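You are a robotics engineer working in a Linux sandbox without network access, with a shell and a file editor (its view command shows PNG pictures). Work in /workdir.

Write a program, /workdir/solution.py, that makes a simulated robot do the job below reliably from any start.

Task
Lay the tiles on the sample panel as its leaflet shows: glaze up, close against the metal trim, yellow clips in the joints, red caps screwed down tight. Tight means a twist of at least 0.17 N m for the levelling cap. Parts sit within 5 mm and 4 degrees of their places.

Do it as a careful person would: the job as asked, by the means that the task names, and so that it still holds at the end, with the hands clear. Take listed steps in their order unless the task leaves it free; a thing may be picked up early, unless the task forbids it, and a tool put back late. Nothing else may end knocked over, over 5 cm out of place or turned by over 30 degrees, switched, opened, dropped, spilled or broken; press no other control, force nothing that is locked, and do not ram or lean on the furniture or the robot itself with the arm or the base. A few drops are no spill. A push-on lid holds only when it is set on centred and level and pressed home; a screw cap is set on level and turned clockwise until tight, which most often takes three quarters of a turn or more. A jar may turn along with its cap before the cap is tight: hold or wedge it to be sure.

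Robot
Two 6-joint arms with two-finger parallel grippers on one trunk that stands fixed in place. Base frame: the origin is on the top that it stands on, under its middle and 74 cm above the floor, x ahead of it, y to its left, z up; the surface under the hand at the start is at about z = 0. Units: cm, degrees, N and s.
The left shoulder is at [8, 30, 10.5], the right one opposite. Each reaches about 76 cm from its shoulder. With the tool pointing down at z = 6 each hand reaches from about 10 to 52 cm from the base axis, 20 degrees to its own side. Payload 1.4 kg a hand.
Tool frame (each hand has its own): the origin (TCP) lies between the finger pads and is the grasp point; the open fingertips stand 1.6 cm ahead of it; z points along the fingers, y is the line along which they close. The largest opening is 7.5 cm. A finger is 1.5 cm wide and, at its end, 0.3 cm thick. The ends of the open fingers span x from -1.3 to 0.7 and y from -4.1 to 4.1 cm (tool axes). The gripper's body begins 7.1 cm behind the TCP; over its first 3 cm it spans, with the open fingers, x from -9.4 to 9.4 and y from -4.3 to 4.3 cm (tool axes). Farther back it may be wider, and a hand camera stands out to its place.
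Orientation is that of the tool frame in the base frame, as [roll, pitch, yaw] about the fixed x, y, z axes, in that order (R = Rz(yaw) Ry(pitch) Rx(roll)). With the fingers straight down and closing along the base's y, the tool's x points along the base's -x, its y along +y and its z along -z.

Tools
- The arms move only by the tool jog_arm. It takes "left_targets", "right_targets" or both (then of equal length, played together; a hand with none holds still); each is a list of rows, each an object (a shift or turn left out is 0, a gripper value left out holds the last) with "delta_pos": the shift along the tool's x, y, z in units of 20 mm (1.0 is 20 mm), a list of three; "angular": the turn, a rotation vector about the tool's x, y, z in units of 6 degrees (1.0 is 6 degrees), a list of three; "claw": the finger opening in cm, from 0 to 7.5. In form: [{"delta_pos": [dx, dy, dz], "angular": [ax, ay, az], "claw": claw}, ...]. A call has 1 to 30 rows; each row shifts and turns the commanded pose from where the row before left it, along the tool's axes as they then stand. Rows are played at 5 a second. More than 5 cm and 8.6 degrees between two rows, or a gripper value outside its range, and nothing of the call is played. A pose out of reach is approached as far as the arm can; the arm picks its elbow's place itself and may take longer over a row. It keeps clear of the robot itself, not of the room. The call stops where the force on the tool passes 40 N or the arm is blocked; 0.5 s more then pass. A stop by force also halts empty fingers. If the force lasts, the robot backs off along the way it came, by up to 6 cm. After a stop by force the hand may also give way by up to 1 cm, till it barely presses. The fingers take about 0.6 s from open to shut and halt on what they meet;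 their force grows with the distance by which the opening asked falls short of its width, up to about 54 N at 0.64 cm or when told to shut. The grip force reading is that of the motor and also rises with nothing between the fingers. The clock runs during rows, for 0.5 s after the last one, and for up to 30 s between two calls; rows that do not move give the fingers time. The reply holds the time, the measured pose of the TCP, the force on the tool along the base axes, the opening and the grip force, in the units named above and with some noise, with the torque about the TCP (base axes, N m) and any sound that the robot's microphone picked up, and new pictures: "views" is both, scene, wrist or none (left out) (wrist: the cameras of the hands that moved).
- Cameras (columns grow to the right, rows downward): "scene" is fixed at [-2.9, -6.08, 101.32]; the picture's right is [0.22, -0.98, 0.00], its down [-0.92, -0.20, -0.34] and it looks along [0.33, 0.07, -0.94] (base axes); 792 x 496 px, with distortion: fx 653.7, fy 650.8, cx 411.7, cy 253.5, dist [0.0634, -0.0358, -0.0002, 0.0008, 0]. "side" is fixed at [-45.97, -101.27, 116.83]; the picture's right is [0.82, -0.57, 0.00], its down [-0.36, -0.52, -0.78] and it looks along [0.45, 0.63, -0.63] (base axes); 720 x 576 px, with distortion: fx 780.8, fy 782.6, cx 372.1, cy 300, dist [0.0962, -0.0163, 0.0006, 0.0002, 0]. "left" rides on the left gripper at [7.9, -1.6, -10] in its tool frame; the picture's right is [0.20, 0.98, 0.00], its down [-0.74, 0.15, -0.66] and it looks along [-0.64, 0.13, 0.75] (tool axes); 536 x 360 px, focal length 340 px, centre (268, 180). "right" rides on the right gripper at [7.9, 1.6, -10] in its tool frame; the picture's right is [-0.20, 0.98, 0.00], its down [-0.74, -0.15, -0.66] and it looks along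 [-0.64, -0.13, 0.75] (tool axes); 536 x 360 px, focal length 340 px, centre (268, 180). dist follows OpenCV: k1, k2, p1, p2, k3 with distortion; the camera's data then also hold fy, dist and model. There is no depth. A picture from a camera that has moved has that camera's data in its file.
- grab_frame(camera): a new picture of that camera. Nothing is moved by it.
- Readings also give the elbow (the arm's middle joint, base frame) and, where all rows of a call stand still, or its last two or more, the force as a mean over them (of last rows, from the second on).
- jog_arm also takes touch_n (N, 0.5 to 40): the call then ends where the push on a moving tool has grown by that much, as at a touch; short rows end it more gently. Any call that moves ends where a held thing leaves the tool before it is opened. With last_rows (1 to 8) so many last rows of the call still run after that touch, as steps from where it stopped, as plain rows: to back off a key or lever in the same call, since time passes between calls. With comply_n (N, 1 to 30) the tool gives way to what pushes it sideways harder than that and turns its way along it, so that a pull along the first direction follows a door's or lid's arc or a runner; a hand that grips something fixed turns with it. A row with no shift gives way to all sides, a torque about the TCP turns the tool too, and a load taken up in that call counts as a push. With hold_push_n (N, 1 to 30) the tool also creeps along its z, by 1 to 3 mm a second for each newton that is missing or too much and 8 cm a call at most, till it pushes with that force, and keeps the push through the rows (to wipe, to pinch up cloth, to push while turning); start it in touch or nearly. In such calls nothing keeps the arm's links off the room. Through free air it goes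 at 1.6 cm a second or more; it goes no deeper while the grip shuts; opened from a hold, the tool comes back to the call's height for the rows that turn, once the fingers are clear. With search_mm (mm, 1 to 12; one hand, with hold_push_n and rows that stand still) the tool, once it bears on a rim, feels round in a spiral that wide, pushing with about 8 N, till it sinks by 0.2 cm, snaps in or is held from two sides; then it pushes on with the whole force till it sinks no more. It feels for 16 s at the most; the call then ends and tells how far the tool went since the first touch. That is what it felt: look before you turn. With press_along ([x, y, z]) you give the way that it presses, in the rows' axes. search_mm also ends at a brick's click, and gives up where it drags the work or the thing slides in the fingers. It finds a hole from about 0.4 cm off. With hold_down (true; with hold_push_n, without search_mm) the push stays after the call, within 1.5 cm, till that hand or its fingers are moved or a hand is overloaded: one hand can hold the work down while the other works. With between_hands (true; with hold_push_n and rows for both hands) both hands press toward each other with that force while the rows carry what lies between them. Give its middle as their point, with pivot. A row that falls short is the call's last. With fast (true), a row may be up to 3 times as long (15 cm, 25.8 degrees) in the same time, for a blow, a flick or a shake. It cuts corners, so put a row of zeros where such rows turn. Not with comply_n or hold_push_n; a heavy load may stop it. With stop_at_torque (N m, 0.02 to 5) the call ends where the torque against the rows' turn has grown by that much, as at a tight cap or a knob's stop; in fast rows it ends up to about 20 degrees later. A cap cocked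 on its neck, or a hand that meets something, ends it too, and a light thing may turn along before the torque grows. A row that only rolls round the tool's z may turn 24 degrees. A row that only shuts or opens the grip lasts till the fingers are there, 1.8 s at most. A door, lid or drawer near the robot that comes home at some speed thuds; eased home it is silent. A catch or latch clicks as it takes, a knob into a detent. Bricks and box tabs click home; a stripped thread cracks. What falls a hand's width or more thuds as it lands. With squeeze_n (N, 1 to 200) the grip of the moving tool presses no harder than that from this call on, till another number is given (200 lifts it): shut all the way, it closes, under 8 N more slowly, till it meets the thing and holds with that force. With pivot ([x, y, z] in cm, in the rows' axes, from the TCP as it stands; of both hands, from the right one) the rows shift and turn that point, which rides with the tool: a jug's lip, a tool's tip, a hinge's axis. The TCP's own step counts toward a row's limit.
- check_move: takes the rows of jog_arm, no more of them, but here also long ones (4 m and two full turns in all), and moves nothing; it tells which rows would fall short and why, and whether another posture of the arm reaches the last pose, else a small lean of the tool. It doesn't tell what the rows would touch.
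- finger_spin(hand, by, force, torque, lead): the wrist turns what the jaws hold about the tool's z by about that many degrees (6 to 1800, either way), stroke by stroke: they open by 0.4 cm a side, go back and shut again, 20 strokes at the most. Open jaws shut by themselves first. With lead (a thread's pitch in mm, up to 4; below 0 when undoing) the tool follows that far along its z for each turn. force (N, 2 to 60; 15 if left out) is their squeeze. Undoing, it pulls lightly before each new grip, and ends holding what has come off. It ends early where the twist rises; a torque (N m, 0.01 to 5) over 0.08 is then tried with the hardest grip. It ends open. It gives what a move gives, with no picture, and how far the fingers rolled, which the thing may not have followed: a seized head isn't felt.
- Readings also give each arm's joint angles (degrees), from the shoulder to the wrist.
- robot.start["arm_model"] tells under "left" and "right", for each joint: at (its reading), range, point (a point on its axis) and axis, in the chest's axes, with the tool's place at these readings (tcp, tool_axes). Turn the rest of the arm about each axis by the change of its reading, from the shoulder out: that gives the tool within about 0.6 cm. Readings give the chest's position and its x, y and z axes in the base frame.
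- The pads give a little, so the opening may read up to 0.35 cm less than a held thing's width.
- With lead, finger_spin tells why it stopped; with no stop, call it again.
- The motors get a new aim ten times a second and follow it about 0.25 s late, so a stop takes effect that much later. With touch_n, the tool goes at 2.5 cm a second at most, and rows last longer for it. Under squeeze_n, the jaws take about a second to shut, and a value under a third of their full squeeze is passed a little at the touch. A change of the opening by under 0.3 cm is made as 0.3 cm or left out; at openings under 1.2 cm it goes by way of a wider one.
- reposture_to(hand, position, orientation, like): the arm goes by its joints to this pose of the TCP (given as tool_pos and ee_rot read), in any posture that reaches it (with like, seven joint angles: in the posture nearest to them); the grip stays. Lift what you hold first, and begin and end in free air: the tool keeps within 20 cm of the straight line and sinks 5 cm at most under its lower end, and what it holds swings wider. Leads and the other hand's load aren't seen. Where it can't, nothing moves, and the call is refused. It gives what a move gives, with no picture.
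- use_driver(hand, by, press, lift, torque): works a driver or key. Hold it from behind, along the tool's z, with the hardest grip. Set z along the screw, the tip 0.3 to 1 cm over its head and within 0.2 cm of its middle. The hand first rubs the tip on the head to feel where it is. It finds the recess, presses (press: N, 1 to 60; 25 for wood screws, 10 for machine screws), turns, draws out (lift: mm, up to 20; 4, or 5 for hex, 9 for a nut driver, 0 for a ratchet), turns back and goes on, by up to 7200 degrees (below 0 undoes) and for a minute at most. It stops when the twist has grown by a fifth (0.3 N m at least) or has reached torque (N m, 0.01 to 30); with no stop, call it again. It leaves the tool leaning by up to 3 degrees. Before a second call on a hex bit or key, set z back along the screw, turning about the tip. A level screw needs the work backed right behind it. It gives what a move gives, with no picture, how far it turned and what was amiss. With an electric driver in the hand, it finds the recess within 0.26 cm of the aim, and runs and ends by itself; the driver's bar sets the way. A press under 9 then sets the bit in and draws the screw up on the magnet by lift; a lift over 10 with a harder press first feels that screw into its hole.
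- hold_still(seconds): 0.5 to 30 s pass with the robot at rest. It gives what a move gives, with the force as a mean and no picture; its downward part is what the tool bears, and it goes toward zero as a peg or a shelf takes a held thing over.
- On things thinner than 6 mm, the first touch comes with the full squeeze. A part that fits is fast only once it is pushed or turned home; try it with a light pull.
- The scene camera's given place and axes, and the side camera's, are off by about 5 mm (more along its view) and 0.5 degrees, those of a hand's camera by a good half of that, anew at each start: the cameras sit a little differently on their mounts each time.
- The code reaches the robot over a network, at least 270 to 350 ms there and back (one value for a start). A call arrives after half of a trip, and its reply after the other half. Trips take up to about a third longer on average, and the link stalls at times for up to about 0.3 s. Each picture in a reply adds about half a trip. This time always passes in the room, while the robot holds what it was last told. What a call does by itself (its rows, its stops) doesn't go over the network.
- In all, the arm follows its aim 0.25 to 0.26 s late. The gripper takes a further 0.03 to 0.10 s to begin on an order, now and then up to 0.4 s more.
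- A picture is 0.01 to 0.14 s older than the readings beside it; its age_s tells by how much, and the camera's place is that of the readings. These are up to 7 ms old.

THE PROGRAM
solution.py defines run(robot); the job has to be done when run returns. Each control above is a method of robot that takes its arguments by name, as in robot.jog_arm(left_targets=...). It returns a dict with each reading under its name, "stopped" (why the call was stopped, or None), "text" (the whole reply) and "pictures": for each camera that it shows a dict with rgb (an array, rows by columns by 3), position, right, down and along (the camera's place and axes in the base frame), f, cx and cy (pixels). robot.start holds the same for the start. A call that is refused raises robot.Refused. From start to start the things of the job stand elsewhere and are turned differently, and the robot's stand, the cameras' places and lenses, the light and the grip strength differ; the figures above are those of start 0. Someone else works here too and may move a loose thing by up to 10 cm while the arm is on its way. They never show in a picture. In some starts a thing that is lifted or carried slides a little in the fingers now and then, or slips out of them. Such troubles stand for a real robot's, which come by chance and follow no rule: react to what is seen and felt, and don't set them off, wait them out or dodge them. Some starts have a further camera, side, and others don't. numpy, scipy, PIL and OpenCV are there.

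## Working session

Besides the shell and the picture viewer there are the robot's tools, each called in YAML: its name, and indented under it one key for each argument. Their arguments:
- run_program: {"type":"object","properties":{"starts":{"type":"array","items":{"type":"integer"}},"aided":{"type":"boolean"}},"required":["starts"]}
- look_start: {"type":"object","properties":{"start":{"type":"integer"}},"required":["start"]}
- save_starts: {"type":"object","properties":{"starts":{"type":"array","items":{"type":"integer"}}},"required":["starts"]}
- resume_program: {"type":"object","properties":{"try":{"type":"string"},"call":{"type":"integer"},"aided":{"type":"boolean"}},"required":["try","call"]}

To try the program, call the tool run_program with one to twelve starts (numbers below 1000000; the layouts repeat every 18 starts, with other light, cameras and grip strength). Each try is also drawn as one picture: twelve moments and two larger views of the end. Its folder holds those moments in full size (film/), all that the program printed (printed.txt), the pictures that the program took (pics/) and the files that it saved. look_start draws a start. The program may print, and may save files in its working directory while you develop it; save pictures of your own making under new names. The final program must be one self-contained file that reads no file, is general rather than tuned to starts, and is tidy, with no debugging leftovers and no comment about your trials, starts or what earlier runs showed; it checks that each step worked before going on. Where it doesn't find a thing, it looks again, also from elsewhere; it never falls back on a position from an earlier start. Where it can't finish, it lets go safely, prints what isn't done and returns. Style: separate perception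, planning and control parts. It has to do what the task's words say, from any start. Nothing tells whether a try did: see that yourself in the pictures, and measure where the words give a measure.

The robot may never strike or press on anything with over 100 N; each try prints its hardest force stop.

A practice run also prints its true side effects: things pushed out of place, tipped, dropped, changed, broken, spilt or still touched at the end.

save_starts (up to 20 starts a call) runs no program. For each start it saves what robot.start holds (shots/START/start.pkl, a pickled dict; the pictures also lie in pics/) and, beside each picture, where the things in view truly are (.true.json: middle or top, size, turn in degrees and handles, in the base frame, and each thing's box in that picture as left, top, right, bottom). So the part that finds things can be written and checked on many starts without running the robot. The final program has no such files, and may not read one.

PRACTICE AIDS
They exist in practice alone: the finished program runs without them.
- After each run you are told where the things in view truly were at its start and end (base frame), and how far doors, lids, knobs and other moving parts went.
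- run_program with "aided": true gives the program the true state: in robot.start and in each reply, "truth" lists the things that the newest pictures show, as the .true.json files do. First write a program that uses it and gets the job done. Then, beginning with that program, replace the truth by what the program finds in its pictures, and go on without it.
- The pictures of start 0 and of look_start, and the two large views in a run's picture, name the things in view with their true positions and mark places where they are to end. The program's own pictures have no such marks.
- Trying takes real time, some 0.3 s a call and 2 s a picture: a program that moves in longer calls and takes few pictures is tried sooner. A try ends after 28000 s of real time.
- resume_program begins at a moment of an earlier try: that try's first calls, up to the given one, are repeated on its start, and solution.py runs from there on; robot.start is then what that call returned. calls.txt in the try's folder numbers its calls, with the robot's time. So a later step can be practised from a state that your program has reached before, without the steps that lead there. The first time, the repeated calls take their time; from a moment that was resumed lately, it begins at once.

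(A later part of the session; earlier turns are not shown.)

run_program:
  starts: [19,20,21,22,26,27,28,32,29,30,33,34]
  aided: true

```text
start 19: the program ran to its end; ended at 1336 s after 601 calls; force stops 0; side effects: none; picture: runs/026_start19/film.png
truly, at the start (base frame, cm): tile sample panel middle [38.5, 9.5, 2.7], turned -90.0 degrees; green brick tile middle [46.0, 37.0, 2.2], turned -90.0 degrees; white brick tile middle [46.0, -18.0, 2.2], turned -90.0 degrees; white brick tile middle [37.8, -18.0, 2.2], turned -90.0 degrees; green brick tile middle [37.8, 37.0, 2.2], turned -90.0 degrees; green brick tile middle [29.6, 37.0, 2.2], turned -90.0 degrees; white brick tile middle [29.6, -18.0, 2.2], turned -90.0 degrees; levelling clip middle [22.6, 39.0, 2.9], turned 128.0 degrees; levelling clip middle [21.8, 31.0, 2.9], turned 168.0 degrees; levelling clip middle [15.2, 14.6, 2.0], turned 4.0 degrees; levelling clip middle [21.6, 14.3, 2.9], turned -166.0 degrees; levelling cap middle [21.6, 7.6, 2.4], turned 87.0 degrees; levelling cap middle [18.8, -2.7, 2.2], turned -149.0 degrees; levelling cap middle [23.3, -9.4, 2.4], turned 8.0 degrees; levelling cap middle [7.8, -9.5, 1.5], turned -79.0 degrees; tile sample kit board middle [34.5, 9.5, 0.9], turned -90.0 degrees
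truly, at the end (base frame, cm): tile sample panel middle [38.6, 9.5, 2.7], turned -90.0 degrees; green brick tile middle [33.8, 17.2, 3.9], turned 90.0 degrees; white brick tile middle [44.6, 1.9, 3.9], turned -90.0 degrees; white brick tile middle [34.0, 2.2, 3.9], turned -90.0 degrees; green brick tile middle [44.5, 17.1, 3.9], turned 90.0 degrees; green brick tile middle [39.3, 2.1, 3.9], turned 92.0 degrees; white brick tile middle [39.2, 17.2, 3.9], turned -89.0 degrees; levelling clip middle [36.7, -1.1, 5.1], turned 86.0 degrees; levelling clip middle [36.6, 14.2, 5.1], turned 87.0 degrees; levelling clip middle [41.9, 4.9, 5.1], turned -93.0 degrees; levelling clip middle [41.8, 20.2, 5.1], turned 88.0 degrees; levelling cap middle [41.8, 20.2, 5.8], turned 107.0 degrees; levelling cap middle [36.6, 14.2, 5.8], turned -137.0 degrees; levelling cap middle [41.9, 4.9, 5.8], turned 2.0 degrees; levelling cap middle [36.7, -1.1, 5.8], turned -141.0 degrees; wax tin middle [23.0, 73.5, 1.0], turned -90.0 degrees
[601 1336] PRINT done 14

start 20: the program ran to its end; ended at 1425 s after 675 calls; force stops 0; side effects: none; picture: runs/026_start20/film.png
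truly, at the start (base frame, cm): tile sample panel middle [38.5, 9.5, 2.7], turned -90.0 degrees; green brick tile middle [46.0, 37.0, 2.2], turned -90.0 degrees; white brick tile middle [46.0, -18.0, 2.2], turned -90.0 degrees; white brick tile middle [37.8, -18.0, 2.2], turned -90.0 degrees; green brick tile middle [37.8, 37.0, 2.2], turned -90.0 degrees; green brick tile middle [29.6, 37.0, 2.2], turned -90.0 degrees; white brick tile middle [29.6, -18.0, 2.2], turned -90.0 degrees; levelling clip middle [17.4, 32.1, 2.4], turned -74.0 degrees; levelling clip middle [17.1, 26.1, 2.4], turned -42.0 degrees; levelling clip middle [23.0, 21.5, 2.9], turned -90.0 degrees; levelling clip middle [15.3, 15.8, 0.9], turned 166.0 degrees; levelling cap middle [18.7, 4.6, 2.2], turned -8.0 degrees; levelling cap middle [9.1, -0.6, 1.5], turned -15.0 degrees; levelling cap middle [20.0, -13.5, 2.4], turned -135.0 degrees; levelling cap middle [23.1, -22.3, 2.4], turned 25.0 degrees; tile sample kit board middle [34.5, 9.5, 0.9], turned -90.0 degrees
truly, at the end (base frame, cm): tile sample panel middle [38.6, 9.6, 2.7], turned -90.0 degrees; green brick tile middle [39.4, 1.9, 3.9], turned 92.0 degrees; white brick tile middle [33.8, 1.9, 3.9], turned -92.0 degrees; white brick tile middle [44.6, 2.1, 3.9], turned -90.0 degrees; green brick tile middle [34.1, 17.2, 3.9], turned 90.0 degrees; green brick tile middle [44.6, 17.2, 3.9], turned 90.0 degrees; white brick tile middle [39.4, 17.2, 3.9], turned -89.0 degrees; levelling clip middle [42.0, 20.2, 5.1], turned -93.0 degrees; levelling clip middle [36.7, -1.1, 5.1], turned -93.0 degrees; levelling clip middle [42.0, 4.9, 5.1], turned -92.0 degrees; levelling clip middle [36.8, 14.2, 5.1], turned 87.0 degrees; levelling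 cap middle [42.0, 20.2, 5.8], turned -45.0 degrees; levelling cap middle [36.8, 14.2, 5.8], turned -57.0 degrees; levelling cap middle [42.0, 4.9, 5.8], turned -120.0 degrees; levelling cap middle [36.7, -1.1, 5.8], turned 41.0 degrees; wax tin middle [23.0, 73.5, 1.0], turned -90.0 degrees
[675 1425] PRINT done 14

start 21: the program ran to its end; ended at 1335 s after 617 calls; force stops 0; side effects: none; picture: runs/026_start21/film.png
truly, at the start (base frame, cm): tile sample panel middle [38.5, 9.5, 2.7], turned -90.0 degrees; green brick tile middle [46.0, 37.0, 2.2], turned -90.0 degrees; white brick tile middle [46.0, -18.0, 2.2], turned -90.0 degrees; white brick tile middle [37.8, -18.0, 2.2], turned -90.0 degrees; green brick tile middle [37.8, 37.0, 2.2], turned -90.0 degrees; green brick tile middle [29.6, 37.0, 2.2], turned -90.0 degrees; white brick tile middle [29.6, -18.0, 2.2], turned -90.0 degrees; levelling clip middle [17.3, 38.7, 2.0], turned 64.0 degrees; levelling clip middle [23.1, 33.3, 2.9], turned 113.0 degrees; levelling clip middle [12.4, 12.6, 2.0], turned -143.0 degrees; levelling clip middle [24.4, 19.6, 2.9], turned -164.0 degrees; levelling cap middle [21.4, 5.8, 2.4], turned 149.0 degrees; levelling cap middle [23.0, -1.5, 2.4], turned -90.0 degrees; levelling cap middle [20.7, -7.8, 2.4], turned 35.0 degrees; levelling cap middle [9.7, -6.2, 1.5], turned 56.0 degrees; tile sample kit board middle [34.5, 9.5, 0.9], turned -90.0 degrees
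truly, at the end (base frame, cm): tile sample panel middle [38.6, 9.5, 2.7], turned -90.0 degrees; green brick tile middle [39.3, 2.1, 3.9], turned 92.0 degrees; white brick tile middle [44.5, 1.9, 3.9], turned -90.0 degrees; white brick tile middle [34.0, 1.8, 3.9], turned -91.0 degrees; green brick tile middle [34.0, 17.2, 3.9], turned 90.0 degrees; green brick tile middle [44.6, 17.2, 3.9], turned -90.0 degrees; white brick tile middle [39.4, 17.2, 3.9], turned -89.0 degrees; levelling clip middle [36.8, 14.2, 5.1], turned -93.0 degrees; levelling clip middle [41.9, 4.9, 5.1], turned 88.0 degrees; levelling clip middle [36.7, -1.1, 5.1], turned -93.0 degrees; levelling clip middle [41.9, 20.2, 5.1], turned 88.0 degrees; levelling cap middle [41.9, 20.2, 5.8], turned 163.0 degrees; levelling cap middle [41.9, 4.9, 5.8], turned -104.0 degrees; levelling cap middle [36.7, -1.1, 5.8], turned -11.0 degrees; levelling cap middle [36.8, 14.2, 5.8], turned 89.0 degrees; wax tin middle [23.0, 73.5, 1.0], turned -90.0 degrees
[617 1334] PRINT done 14

start 22: the program ran to its end; ended at 473 s after 252 calls; force stops 0; side effects: none; picture: runs/026_start22/film.png
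truly, at the start (base frame, cm): tile sample panel middle [38.5, 9.5, 2.7], turned -90.0 degrees; green brick tile middle [46.0, 37.0, 2.2], turned -90.0 degrees; white brick tile middle [46.0, -18.0, 2.2], turned -90.0 degrees; white brick tile middle [37.8, -18.0, 2.2], turned -90.0 degrees; green brick tile middle [37.8, 37.0, 2.2], turned -90.0 degrees; green brick tile middle [29.6, 37.0, 2.2], turned -90.0 degrees; white brick tile middle [29.6, -18.0, 2.2], turned -90.0 degrees; levelling clip middle [22.0, 37.3, 2.9], turned -85.0 degrees; levelling clip middle [18.1, 24.9, 2.6], turned -119.0 degrees; levelling clip middle [13.2, 16.4, 2.0], turned 173.0 degrees; levelling clip middle [23.0, 15.5, 2.9], turned -90.0 degrees; levelling cap middle [18.7, 3.9, 2.2], turned 112.0 degrees; levelling cap middle [8.3, 6.2, 1.5], turned 72.0 degrees; levelling cap middle [15.1, -4.9, 1.5], turned -100.0 degrees; levelling cap middle [7.6, -9.3, 1.5], turned -78.0 degrees; tile sample kit board middle [34.5, 9.5, 0.9], turned -90.0 degrees
truly, at the end (base frame, cm): tile sample panel middle [38.5, 9.5, 2.7], turned -90.0 degrees; green brick tile middle [39.3, 2.0, 3.9], turned 90.0 degrees; white brick tile middle [44.6, 2.2, 3.9], turned -90.0 degrees; white brick tile middle [37.8, -18.0, 2.2], turned -90.0 degrees; green brick tile middle [44.6, 17.2, 3.9], turned 90.0 degrees; green brick tile middle [29.6, 37.0, 2.2], turned -90.0 degrees; white brick tile middle [39.4, 17.2, 3.9], turned -89.0 degrees; levelling clip middle [22.0, 37.3, 2.9], turned -85.0 degrees; levelling clip middle [36.8, 14.2, 5.1], turned -90.0 degrees; levelling clip middle [41.9, 20.2, 5.1], turned 90.0 degrees; levelling clip middle [41.9, 4.9, 5.1], turned -90.0 degrees; levelling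 cap middle [18.7, 3.9, 2.2], turned 112.0 degrees; levelling cap middle [8.3, 6.2, 1.5], turned 72.0 degrees; levelling cap middle [15.1, -4.9, 1.5], turned -100.0 degrees; levelling cap middle [7.6, -9.3, 1.5], turned -78.0 degrees; brown mailer right inner wall middle [10.3, 80.9, 0.2], turned to 0.0 degrees (shut 90.0, open 0.0)
truly, parts that move: brown mailer right inner wall turns from 90 (shut) to 0 (open) degrees: 0 at the start, 0 to 0 on the way, 0 at the end
[252 456] PRINT done 6

start 26: the program ran to its end; ended at 1422 s after 640 calls; force stops 0; side effects: none; picture: runs/026_start26/film.png
truly, at the start (base frame, cm): tile sample panel middle [38.5, -0.5, 2.7], turned -90.0 degrees; green brick tile middle [46.0, 27.0, 2.2], turned -90.0 degrees; white brick tile middle [46.0, -28.0, 2.2], turned -90.0 degrees; white brick tile middle [37.8, -28.0, 2.2], turned -90.0 degrees; green brick tile middle [37.8, 27.0, 2.2], turned -90.0 degrees; green brick tile middle [29.6, 27.0, 2.2], turned -90.0 degrees; white brick tile middle [29.6, -28.0, 2.2], turned -90.0 degrees; levelling clip middle [13.6, 21.8, 2.0], turned 143.0 degrees; levelling clip middle [24.4, 13.9, 2.9], turned 31.0 degrees; levelling clip middle [14.4, 11.5, 2.0], turned -116.0 degrees; levelling clip middle [13.1, -1.5, 2.0], turned -34.0 degrees; levelling cap middle [20.3, -4.2, 2.4], turned -171.0 degrees; levelling cap middle [20.4, -12.7, 2.4], turned -40.0 degrees; levelling cap middle [20.1, -24.7, 2.4], turned 38.0 degrees; levelling cap middle [23.0, -35.8, 2.4], turned 150.0 degrees; tile sample kit board middle [34.5, -0.5, 0.9], turned -90.0 degrees
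truly, at the end (base frame, cm): tile sample panel middle [38.6, -0.5, 2.7], turned -90.0 degrees; green brick tile middle [44.6, 7.2, 3.9], turned -90.0 degrees; white brick tile middle [39.3, 7.2, 3.9], turned -89.0 degrees; white brick tile middle [44.6, -8.1, 3.9], turned -90.0 degrees; green brick tile middle [39.2, -8.0, 3.9], turned -88.0 degrees; green brick tile middle [33.8, 7.2, 3.9], turned -90.0 degrees; white brick tile middle [33.8, -8.0, 3.9], turned -91.0 degrees; levelling clip middle [36.5, -11.1, 5.1], turned 87.0 degrees; levelling clip middle [36.6, 4.2, 5.1], turned -93.0 degrees; levelling clip middle [41.9, 10.2, 5.1], turned -92.0 degrees; levelling clip middle [41.9, -5.1, 5.1], turned -92.0 degrees; levelling cap middle [41.9, 10.2, 5.8], turned -168.0 degrees; levelling cap middle [36.6, 4.2, 5.8], turned -40.0 degrees; levelling cap middle [36.5, -11.1, 5.8], turned 136.0 degrees; levelling cap middle [41.9, -5.1, 5.8], turned -133.0 degrees; wax tin middle [23.0, 63.5, 1.0], turned -90.0 degrees
[640 1422] PRINT done 14

start 27: the program ran to its end; ended at 1401 s after 645 calls; force stops 0; side effects: none; picture: runs/026_start27/film.png
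truly, at the start (base frame, cm): tile sample panel middle [38.5, 9.5, 2.7], turned -90.0 degrees; green brick tile middle [46.0, 37.0, 2.2], turned -90.0 degrees; white brick tile middle [46.0, -18.0, 2.2], turned -90.0 degrees; white brick tile middle [37.8, -18.0, 2.2], turned -90.0 degrees; green brick tile middle [37.8, 37.0, 2.2], turned -90.0 degrees; green brick tile middle [29.6, 37.0, 2.2], turned -90.0 degrees; white brick tile middle [29.6, -18.0, 2.2], turned -90.0 degrees; levelling clip middle [20.2, 35.3, 2.9], turned 102.0 degrees; levelling clip middle [17.2, 26.7, 2.3], turned -68.0 degrees; levelling clip middle [18.1, 20.4, 2.5], turned -94.0 degrees; levelling clip middle [16.0, 13.2, 0.9], turned 170.0 degrees; levelling cap middle [23.0, 5.5, 2.4], turned -90.0 degrees; levelling cap middle [19.6, -1.9, 2.4], turned 50.0 degrees; levelling cap middle [21.7, -9.2, 2.4], turned 126.0 degrees; levelling cap middle [20.2, -16.3, 2.4], turned 107.0 degrees; tile sample kit board middle [34.5, 9.5, 0.9], turned -90.0 degrees
truly, at the end (base frame, cm): tile sample panel middle [38.6, 9.5, 2.7], turned -90.0 degrees; green brick tile middle [39.2, 2.1, 3.9], turned 91.0 degrees; white brick tile middle [44.5, 2.1, 3.9], turned -90.0 degrees; white brick tile middle [33.9, 2.2, 3.9], turned -90.0 degrees; green brick tile middle [34.0, 17.2, 3.9], turned 90.0 degrees; green brick tile middle [44.6, 17.2, 3.9], turned 90.0 degrees; white brick tile middle [39.4, 17.2, 3.9], turned -89.0 degrees; levelling clip middle [42.0, 20.2, 5.1], turned -92.0 degrees; levelling clip middle [36.7, 14.2, 5.1], turned 87.0 degrees; levelling clip middle [41.8, 4.9, 5.1], turned -92.0 degrees; levelling clip middle [36.6, -1.1, 5.1], turned 87.0 degrees; levelling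 cap middle [36.7, 14.2, 5.8], turned -6.0 degrees; levelling cap middle [42.0, 20.2, 5.8], turned 67.0 degrees; levelling cap middle [41.8, 4.9, 5.8], turned 139.0 degrees; levelling cap middle [36.6, -1.1, 5.8], turned 88.0 degrees; wax tin middle [23.0, 73.5, 1.0], turned -90.0 degrees
[645 1401] PRINT done 14

start 28: the program ran to its end; ended at 1331 s after 606 calls; force stops 0; side effects: none; picture: runs/026_start28/film.png
truly, at the start (base frame, cm): tile sample panel middle [38.5, 4.5, 2.7], turned -90.0 degrees; green brick tile middle [46.0, 32.0, 2.2], turned -90.0 degrees; white brick tile middle [46.0, -23.0, 2.2], turned -90.0 degrees; white brick tile middle [37.8, -23.0, 2.2], turned -90.0 degrees; green brick tile middle [37.8, 32.0, 2.2], turned -90.0 degrees; green brick tile middle [29.6, 32.0, 2.2], turned -90.0 degrees; white brick tile middle [29.6, -23.0, 2.2], turned -90.0 degrees; levelling clip middle [22.4, 32.9, 2.9], turned 25.0 degrees; levelling clip middle [23.0, 22.5, 2.9], turned -90.0 degrees; levelling clip middle [24.6, 12.2, 2.9], turned 4.0 degrees; levelling clip middle [18.0, 8.4, 2.5], turned 103.0 degrees; levelling cap middle [24.7, 2.8, 2.4], turned -137.0 degrees; levelling cap middle [10.8, 2.0, 1.5], turned 105.0 degrees; levelling cap middle [23.9, -9.9, 2.4], turned -153.0 degrees; levelling cap middle [13.5, -9.5, 1.5], turned -127.0 degrees; tile sample kit board middle [34.5, 4.5, 0.9], turned -90.0 degrees
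truly, at the end (base frame, cm): tile sample panel middle [38.6, 4.5, 2.7], turned -90.0 degrees; green brick tile middle [39.3, -3.1, 3.9], turned 90.0 degrees; white brick tile middle [39.4, 12.2, 3.9], turned -89.0 degrees; white brick tile middle [44.6, -3.1, 3.9], turned -90.0 degrees; green brick tile middle [44.6, 12.2, 3.9], turned 90.0 degrees; green brick tile middle [33.9, 12.2, 3.9], turned 90.0 degrees; white brick tile middle [33.9, -3.0, 3.9], turned -91.0 degrees; levelling clip middle [42.0, 15.2, 5.1], turned -92.0 degrees; levelling clip middle [36.8, 9.2, 5.1], turned -93.0 degrees; levelling clip middle [41.9, -0.1, 5.1], turned -92.0 degrees; levelling clip middle [36.5, -6.1, 5.1], turned 86.0 degrees; levelling cap middle [42.0, 15.2, 5.8], turned 136.0 degrees; levelling cap middle [36.8, 9.2, 5.8], turned 60.0 degrees; levelling cap middle [36.5, -6.1, 5.8], turned 179.0 degrees; levelling cap middle [41.9, -0.1, 5.8], turned -107.0 degrees; wax tin middle [23.0, 68.5, 1.0], turned -90.0 degrees
[606 1331] PRINT done 14

start 32: the program ran to its end; ended at 1356 s after 619 calls; force stops 0; side effects: none; picture: runs/026_start32/film.png
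truly, at the start (base frame, cm): tile sample panel middle [38.7, 12.0, 2.7], turned -90.0 degrees; green brick tile middle [46.1, 39.5, 2.2], turned -90.0 degrees; white brick tile middle [46.3, -15.5, 2.2], turned -90.0 degrees; white brick tile middle [38.1, -15.5, 2.2], turned -90.0 degrees; green brick tile middle [37.9, 39.5, 2.2], turned -90.0 degrees; green brick tile middle [29.7, 39.5, 2.2], turned -90.0 degrees; white brick tile middle [29.9, -15.5, 2.2], turned -90.0 degrees; levelling clip middle [18.6, 39.8, 2.6], turned -135.0 degrees; levelling clip middle [22.6, 27.1, 2.9], turned 127.0 degrees; levelling clip middle [13.3, 19.0, 2.0], turned -156.0 degrees; levelling clip middle [19.8, 16.1, 2.9], turned -149.0 degrees; levelling cap middle [24.2, 6.0, 2.4], turned 121.0 degrees; levelling cap middle [8.2, 6.0, 1.5], turned -31.0 degrees; levelling cap middle [23.3, -6.0, 2.4], turned -90.0 degrees; levelling cap middle [22.5, -20.8, 2.4], turned -55.0 degrees; tile sample kit board middle [34.7, 12.0, 0.9], turned -90.0 degrees
truly, at the end (base frame, cm): tile sample panel middle [38.8, 12.1, 2.7], turned -90.0 degrees; green brick tile middle [34.1, 19.7, 3.9], turned 90.0 degrees; white brick tile middle [39.5, 19.7, 3.9], turned -88.0 degrees; white brick tile middle [34.2, 4.7, 3.9], turned -89.0 degrees; green brick tile middle [39.5, 4.7, 3.9], turned 92.0 degrees; green brick tile middle [44.8, 19.8, 3.9], turned 90.0 degrees; white brick tile middle [44.8, 4.6, 3.9], turned -89.0 degrees; levelling clip middle [42.1, 7.4, 5.1], turned 88.0 degrees; levelling clip middle [36.7, 16.7, 5.1], turned 87.0 degrees; levelling clip middle [37.0, 1.4, 5.1], turned 87.0 degrees; levelling cap middle [42.1, 22.7, 5.8], turned 123.0 degrees; levelling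 cap middle [36.7, 16.7, 5.8], turned -33.0 degrees; levelling cap middle [42.1, 7.4, 5.8], turned -132.0 degrees; levelling cap middle [37.0, 1.4, 5.8], turned -94.0 degrees; brown mailer right inner wall middle [10.3, 80.9, 0.2], turned to 0.0 degrees (shut 90.0, open 0.0); brown mailer right wall top middle [10.3, 84.2, 0.2], turned to 0.0 degrees (shut 90.0, open 0.0)
truly, parts that move: brown mailer right inner wall turns from 90 (shut) to 0 (open) degrees: 0 at the start, 0 to 0 on the way, 0 at the end; brown mailer right wall top turns from 90 (shut) to 0 (open) degrees: 0 at the start, 0 to 0 on the way, 0 at the end
[619 1356] PRINT done 14

start 29: the program ran to its end; ended at 1420 s after 636 calls; force stops 0; side effects: none; picture: runs/026_start29/film.png
truly, at the start (base frame, cm): tile sample panel middle [38.5, 9.5, 2.7], turned -90.0 degrees; green brick tile middle [46.0, 37.0, 2.2], turned -90.0 degrees; white brick tile middle [46.0, -18.0, 2.2], turned -90.0 degrees; white brick tile middle [37.8, -18.0, 2.2], turned -90.0 degrees; green brick tile middle [37.8, 37.0, 2.2], turned -90.0 degrees; green brick tile middle [29.6, 37.0, 2.2], turned -90.0 degrees; white brick tile middle [29.6, -18.0, 2.2], turned -90.0 degrees; levelling clip middle [23.2, 27.9, 2.9], turned -4.0 degrees; levelling clip middle [9.3, 13.7, 2.0], turned 147.0 degrees; levelling clip middle [23.0, 21.5, 2.9], turned -90.0 degrees; levelling clip middle [15.8, 14.3, 2.0], turned -57.0 degrees; levelling cap middle [11.8, 4.3, 1.5], turned -145.0 degrees; levelling cap middle [25.1, -2.3, 2.4], turned -177.0 degrees; levelling cap middle [9.8, -3.0, 1.5], turned -18.0 degrees; levelling cap middle [18.2, -19.4, 2.0], turned -93.0 degrees; tile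 sample kit board middle [34.5, 9.5, 0.9], turned -90.0 degrees
truly, at the end (base frame, cm): tile sample panel middle [38.6, 9.5, 2.7], turned -90.0 degrees; green brick tile middle [39.3, 2.1, 3.9], turned 92.0 degrees; white brick tile middle [34.0, 1.8, 3.9], turned -91.0 degrees; white brick tile middle [44.6, 1.8, 3.9], turned -90.0 degrees; green brick tile middle [34.0, 17.2, 3.9], turned 90.0 degrees; green brick tile middle [44.6, 17.2, 3.9], turned 90.0 degrees; white brick tile middle [39.4, 17.2, 3.9], turned -88.0 degrees; levelling clip middle [42.0, 20.2, 5.1], turned -92.0 degrees; levelling clip middle [41.9, 4.9, 5.1], turned 88.0 degrees; levelling clip middle [36.8, 14.2, 5.1], turned -93.0 degrees; levelling clip middle [36.7, -1.1, 5.1], turned -93.0 degrees; levelling cap middle [42.0, 20.2, 5.8], turned -115.0 degrees; levelling cap middle [36.8, 14.2, 5.8], turned 119.0 degrees; levelling cap middle [41.9, 4.9, 5.8], turned 1.0 degrees; levelling cap middle [36.7, -1.1, 5.8], turned 179.0 degrees; wax tin middle [23.0, 73.5, 1.0], turned -90.0 degrees
[636 1419] PRINT done 14

start 30: the program ran to its end; ended at 1401 s after 649 calls; force stops 0; side effects: none; picture: runs/026_start30/film.png
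truly, at the start (base frame, cm): tile sample panel middle [38.5, 9.5, 2.7], turned -90.0 degrees; green brick tile middle [46.0, 37.0, 2.2], turned -90.0 degrees; white brick tile middle [46.0, -18.0, 2.2], turned -90.0 degrees; white brick tile middle [37.8, -18.0, 2.2], turned -90.0 degrees; green brick tile middle [37.8, 37.0, 2.2], turned -90.0 degrees; green brick tile middle [29.6, 37.0, 2.2], turned -90.0 degrees; white brick tile middle [29.6, -18.0, 2.2], turned -90.0 degrees; levelling clip middle [18.0, 32.0, 2.5], turned -68.0 degrees; levelling clip middle [18.3, 26.6, 2.6], turned -57.0 degrees; levelling clip middle [25.2, 24.6, 2.9], turned 89.0 degrees; levelling clip middle [24.2, 12.5, 2.9], turned -146.0 degrees; levelling cap middle [14.5, 10.1, 1.5], turned 85.0 degrees; levelling cap middle [23.0, -1.5, 2.4], turned -90.0 degrees; levelling cap middle [13.6, 0.4, 1.5], turned -73.0 degrees; levelling cap middle [19.8, -18.1, 2.4], turned -127.0 degrees; tile sample kit board middle [34.5, 9.5, 0.9], turned -90.0 degrees
truly, at the end (base frame, cm): tile sample panel middle [38.6, 9.5, 2.7], turned -90.0 degrees; green brick tile middle [34.0, 17.2, 3.9], turned 90.0 degrees; white brick tile middle [33.9, 2.0, 3.9], turned -91.0 degrees; white brick tile middle [44.6, 2.1, 3.9], turned -90.0 degrees; green brick tile middle [39.2, 2.1, 3.9], turned 91.0 degrees; green brick tile middle [44.6, 17.2, 3.9], turned 90.0 degrees; white brick tile middle [39.3, 17.2, 3.9], turned -89.0 degrees; levelling clip middle [36.6, 14.2, 5.1], turned 87.0 degrees; levelling clip middle [36.5, -1.1, 5.1], turned -94.0 degrees; levelling clip middle [42.0, 20.2, 5.1], turned 88.0 degrees; levelling clip middle [41.9, 4.9, 5.1], turned 88.0 degrees; levelling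 cap middle [36.6, 14.2, 5.8], turned 106.0 degrees; levelling cap middle [42.0, 20.2, 5.8], turned -108.0 degrees; levelling cap middle [41.9, 4.9, 5.8], turned -59.0 degrees; levelling cap middle [36.5, -1.1, 5.8], turned -121.0 degrees; wax tin middle [23.0, 73.5, 1.0], turned -90.0 degrees
[649 1401] PRINT done 14

start 33: the program ran to its end; ended at 2643 s after 1013 calls; force stops 0; side effects: none; picture: runs/026_start33/film.png
truly, at the start (base frame, cm): tile sample panel middle [38.5, 9.5, 2.7], turned -90.0 degrees; green brick tile middle [46.0, 37.0, 2.2], turned -90.0 degrees; white brick tile middle [46.0, -18.0, 2.2], turned -90.0 degrees; white brick tile middle [37.8, -18.0, 2.2], turned -90.0 degrees; green brick tile middle [37.8, 37.0, 2.2], turned -90.0 degrees; green brick tile middle [29.6, 37.0, 2.2], turned -90.0 degrees; white brick tile middle [29.6, -18.0, 2.2], turned -90.0 degrees; levelling clip middle [20.3, 37.6, 2.9], turned 51.0 degrees; levelling clip middle [22.1, 28.9, 2.9], turned 127.0 degrees; levelling clip middle [23.5, 23.3, 2.9], turned 51.0 degrees; levelling clip middle [15.2, 23.3, 2.0], turned 62.0 degrees; levelling cap middle [21.3, 4.5, 2.4], turned -96.0 degrees; levelling cap middle [11.0, 4.3, 1.5], turned -87.0 degrees; levelling cap middle [23.0, -8.5, 2.4], turned -90.0 degrees; levelling cap middle [9.5, -8.3, 1.5], turned -171.0 degrees; tile sample kit board middle [34.5, 9.5, 0.9], turned -90.0 degrees
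truly, at the end (base frame, cm): tile sample panel middle [38.7, 9.5, 2.7], turned -90.0 degrees; green brick tile middle [39.5, 2.0, 3.9], turned 92.0 degrees; white brick tile middle [44.7, 2.0, 3.9], turned -90.0 degrees; white brick tile middle [34.3, 2.1, 3.9], turned -89.0 degrees; green brick tile middle [34.1, 17.2, 3.9], turned 90.0 degrees; green brick tile middle [44.7, 17.2, 3.9], turned 90.0 degrees; white brick tile middle [39.4, 17.2, 3.9], turned -89.0 degrees; levelling clip middle [42.1, 20.2, 5.1], turned -93.0 degrees; levelling clip middle [42.1, 4.9, 5.1], turned 88.0 degrees; levelling clip middle [37.0, -1.1, 5.1], turned -89.0 degrees; levelling clip middle [36.8, 14.2, 5.1], turned 87.0 degrees; levelling cap middle [42.1, 4.9, 5.8], turned -94.0 degrees; levelling cap middle [42.1, 20.2, 5.8], turned -107.0 degrees; levelling cap middle [37.0, -1.1, 5.8], turned -33.0 degrees; levelling cap middle [36.8, 14.2, 5.8], turned -153.0 degrees; wax tin middle [23.0, 73.5, 1.0], turned -90.0 degrees
[1013 2643] PRINT done 13

start 34: the program ran to its end; ended at 1362 s after 614 calls; force stops 0; side effects: none; picture: runs/026_start34/film.png
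truly, at the start (base frame, cm): tile sample panel middle [38.5, 9.5, 2.7], turned -90.0 degrees; green brick tile middle [46.0, 37.0, 2.2], turned -90.0 degrees; white brick tile middle [46.0, -18.0, 2.2], turned -90.0 degrees; white brick tile middle [37.8, -18.0, 2.2], turned -90.0 degrees; green brick tile middle [37.8, 37.0, 2.2], turned -90.0 degrees; green brick tile middle [29.6, 37.0, 2.2], turned -90.0 degrees; white brick tile middle [29.6, -18.0, 2.2], turned -90.0 degrees; levelling clip middle [23.0, 33.5, 2.9], turned -90.0 degrees; levelling clip middle [17.7, 27.5, 2.5], turned -47.0 degrees; levelling clip middle [13.0, 15.5, 2.0], turned 174.0 degrees; levelling clip middle [21.0, 12.3, 2.9], turned -127.0 degrees; levelling cap middle [14.9, -0.1, 1.5], turned 176.0 degrees; levelling cap middle [24.4, -0.3, 2.4], turned 8.0 degrees; levelling cap middle [11.5, 5.9, 1.5], turned 0.0 degrees; levelling cap middle [11.7, -6.2, 1.5], turned 111.0 degrees; tile sample kit board middle [34.5, 9.5, 0.9], turned -90.0 degrees
truly, at the end (base frame, cm): tile sample panel middle [38.6, 9.5, 2.7], turned -90.0 degrees; green brick tile middle [39.4, 2.1, 3.9], turned 91.0 degrees; white brick tile middle [44.6, 2.0, 3.9], turned -90.0 degrees; white brick tile middle [33.9, 2.1, 3.9], turned -92.0 degrees; green brick tile middle [34.0, 17.2, 3.9], turned 90.0 degrees; green brick tile middle [44.6, 17.2, 3.9], turned 90.0 degrees; white brick tile middle [39.4, 17.2, 3.9], turned -89.0 degrees; levelling clip middle [42.0, 20.2, 5.1], turned 88.0 degrees; levelling clip middle [36.7, 14.2, 5.1], turned -93.0 degrees; levelling clip middle [42.0, 4.9, 5.1], turned 88.0 degrees; levelling clip middle [36.6, -1.1, 5.1], turned -93.0 degrees; levelling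 cap middle [36.6, -1.1, 5.8], turned 113.0 degrees; levelling cap middle [36.7, 14.2, 5.8], turned -11.0 degrees; levelling cap middle [42.0, 20.2, 5.8], turned -29.0 degrees; levelling cap middle [42.0, 4.9, 5.8], turned 125.0 degrees; wax tin middle [23.0, 73.5, 1.0], turned -90.0 degrees
[614 1361] PRINT done 14
```

```bash
cd /workdir && ls runs | tail -20 && grep PRINT runs/026_start22/log.txt | tail -40
```

```text
023_start5
023_start6
023_start7
023_start8
023_start9
024_start13
024_start5
025_start13
026_start19
026_start20
026_start21
026_start22
026_start26
026_start27
026_start28
026_start29
026_start30
026_start32
026_start33
026_start34
[242 447] PRINT Setback: the clip of row 2, left cannot be reached for a push.
[246 456] PRINT Setback: the clip of row 2, left cannot be reached for a push.
[247 456] PRINT Setback: the clip of row 2, left cannot be reached for a push.
[248 456] PRINT Setback: the clip of row 2, left cannot be reached for a push.
[249 456] PRINT Setback: the clip of row 2, left cannot be reached for a push.
[250 456] PRINT Setback: the clip of row 2, left cannot be reached for a push.
[251 456] PRINT Setback: the clip of row 2, left cannot be reached for a push.
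[252 456] PRINT Setback: the clip of row 2, left cannot be reached for a push.
[252 456] PRINT Giving up a step fails again and again
[252 456] PRINT done 6
```

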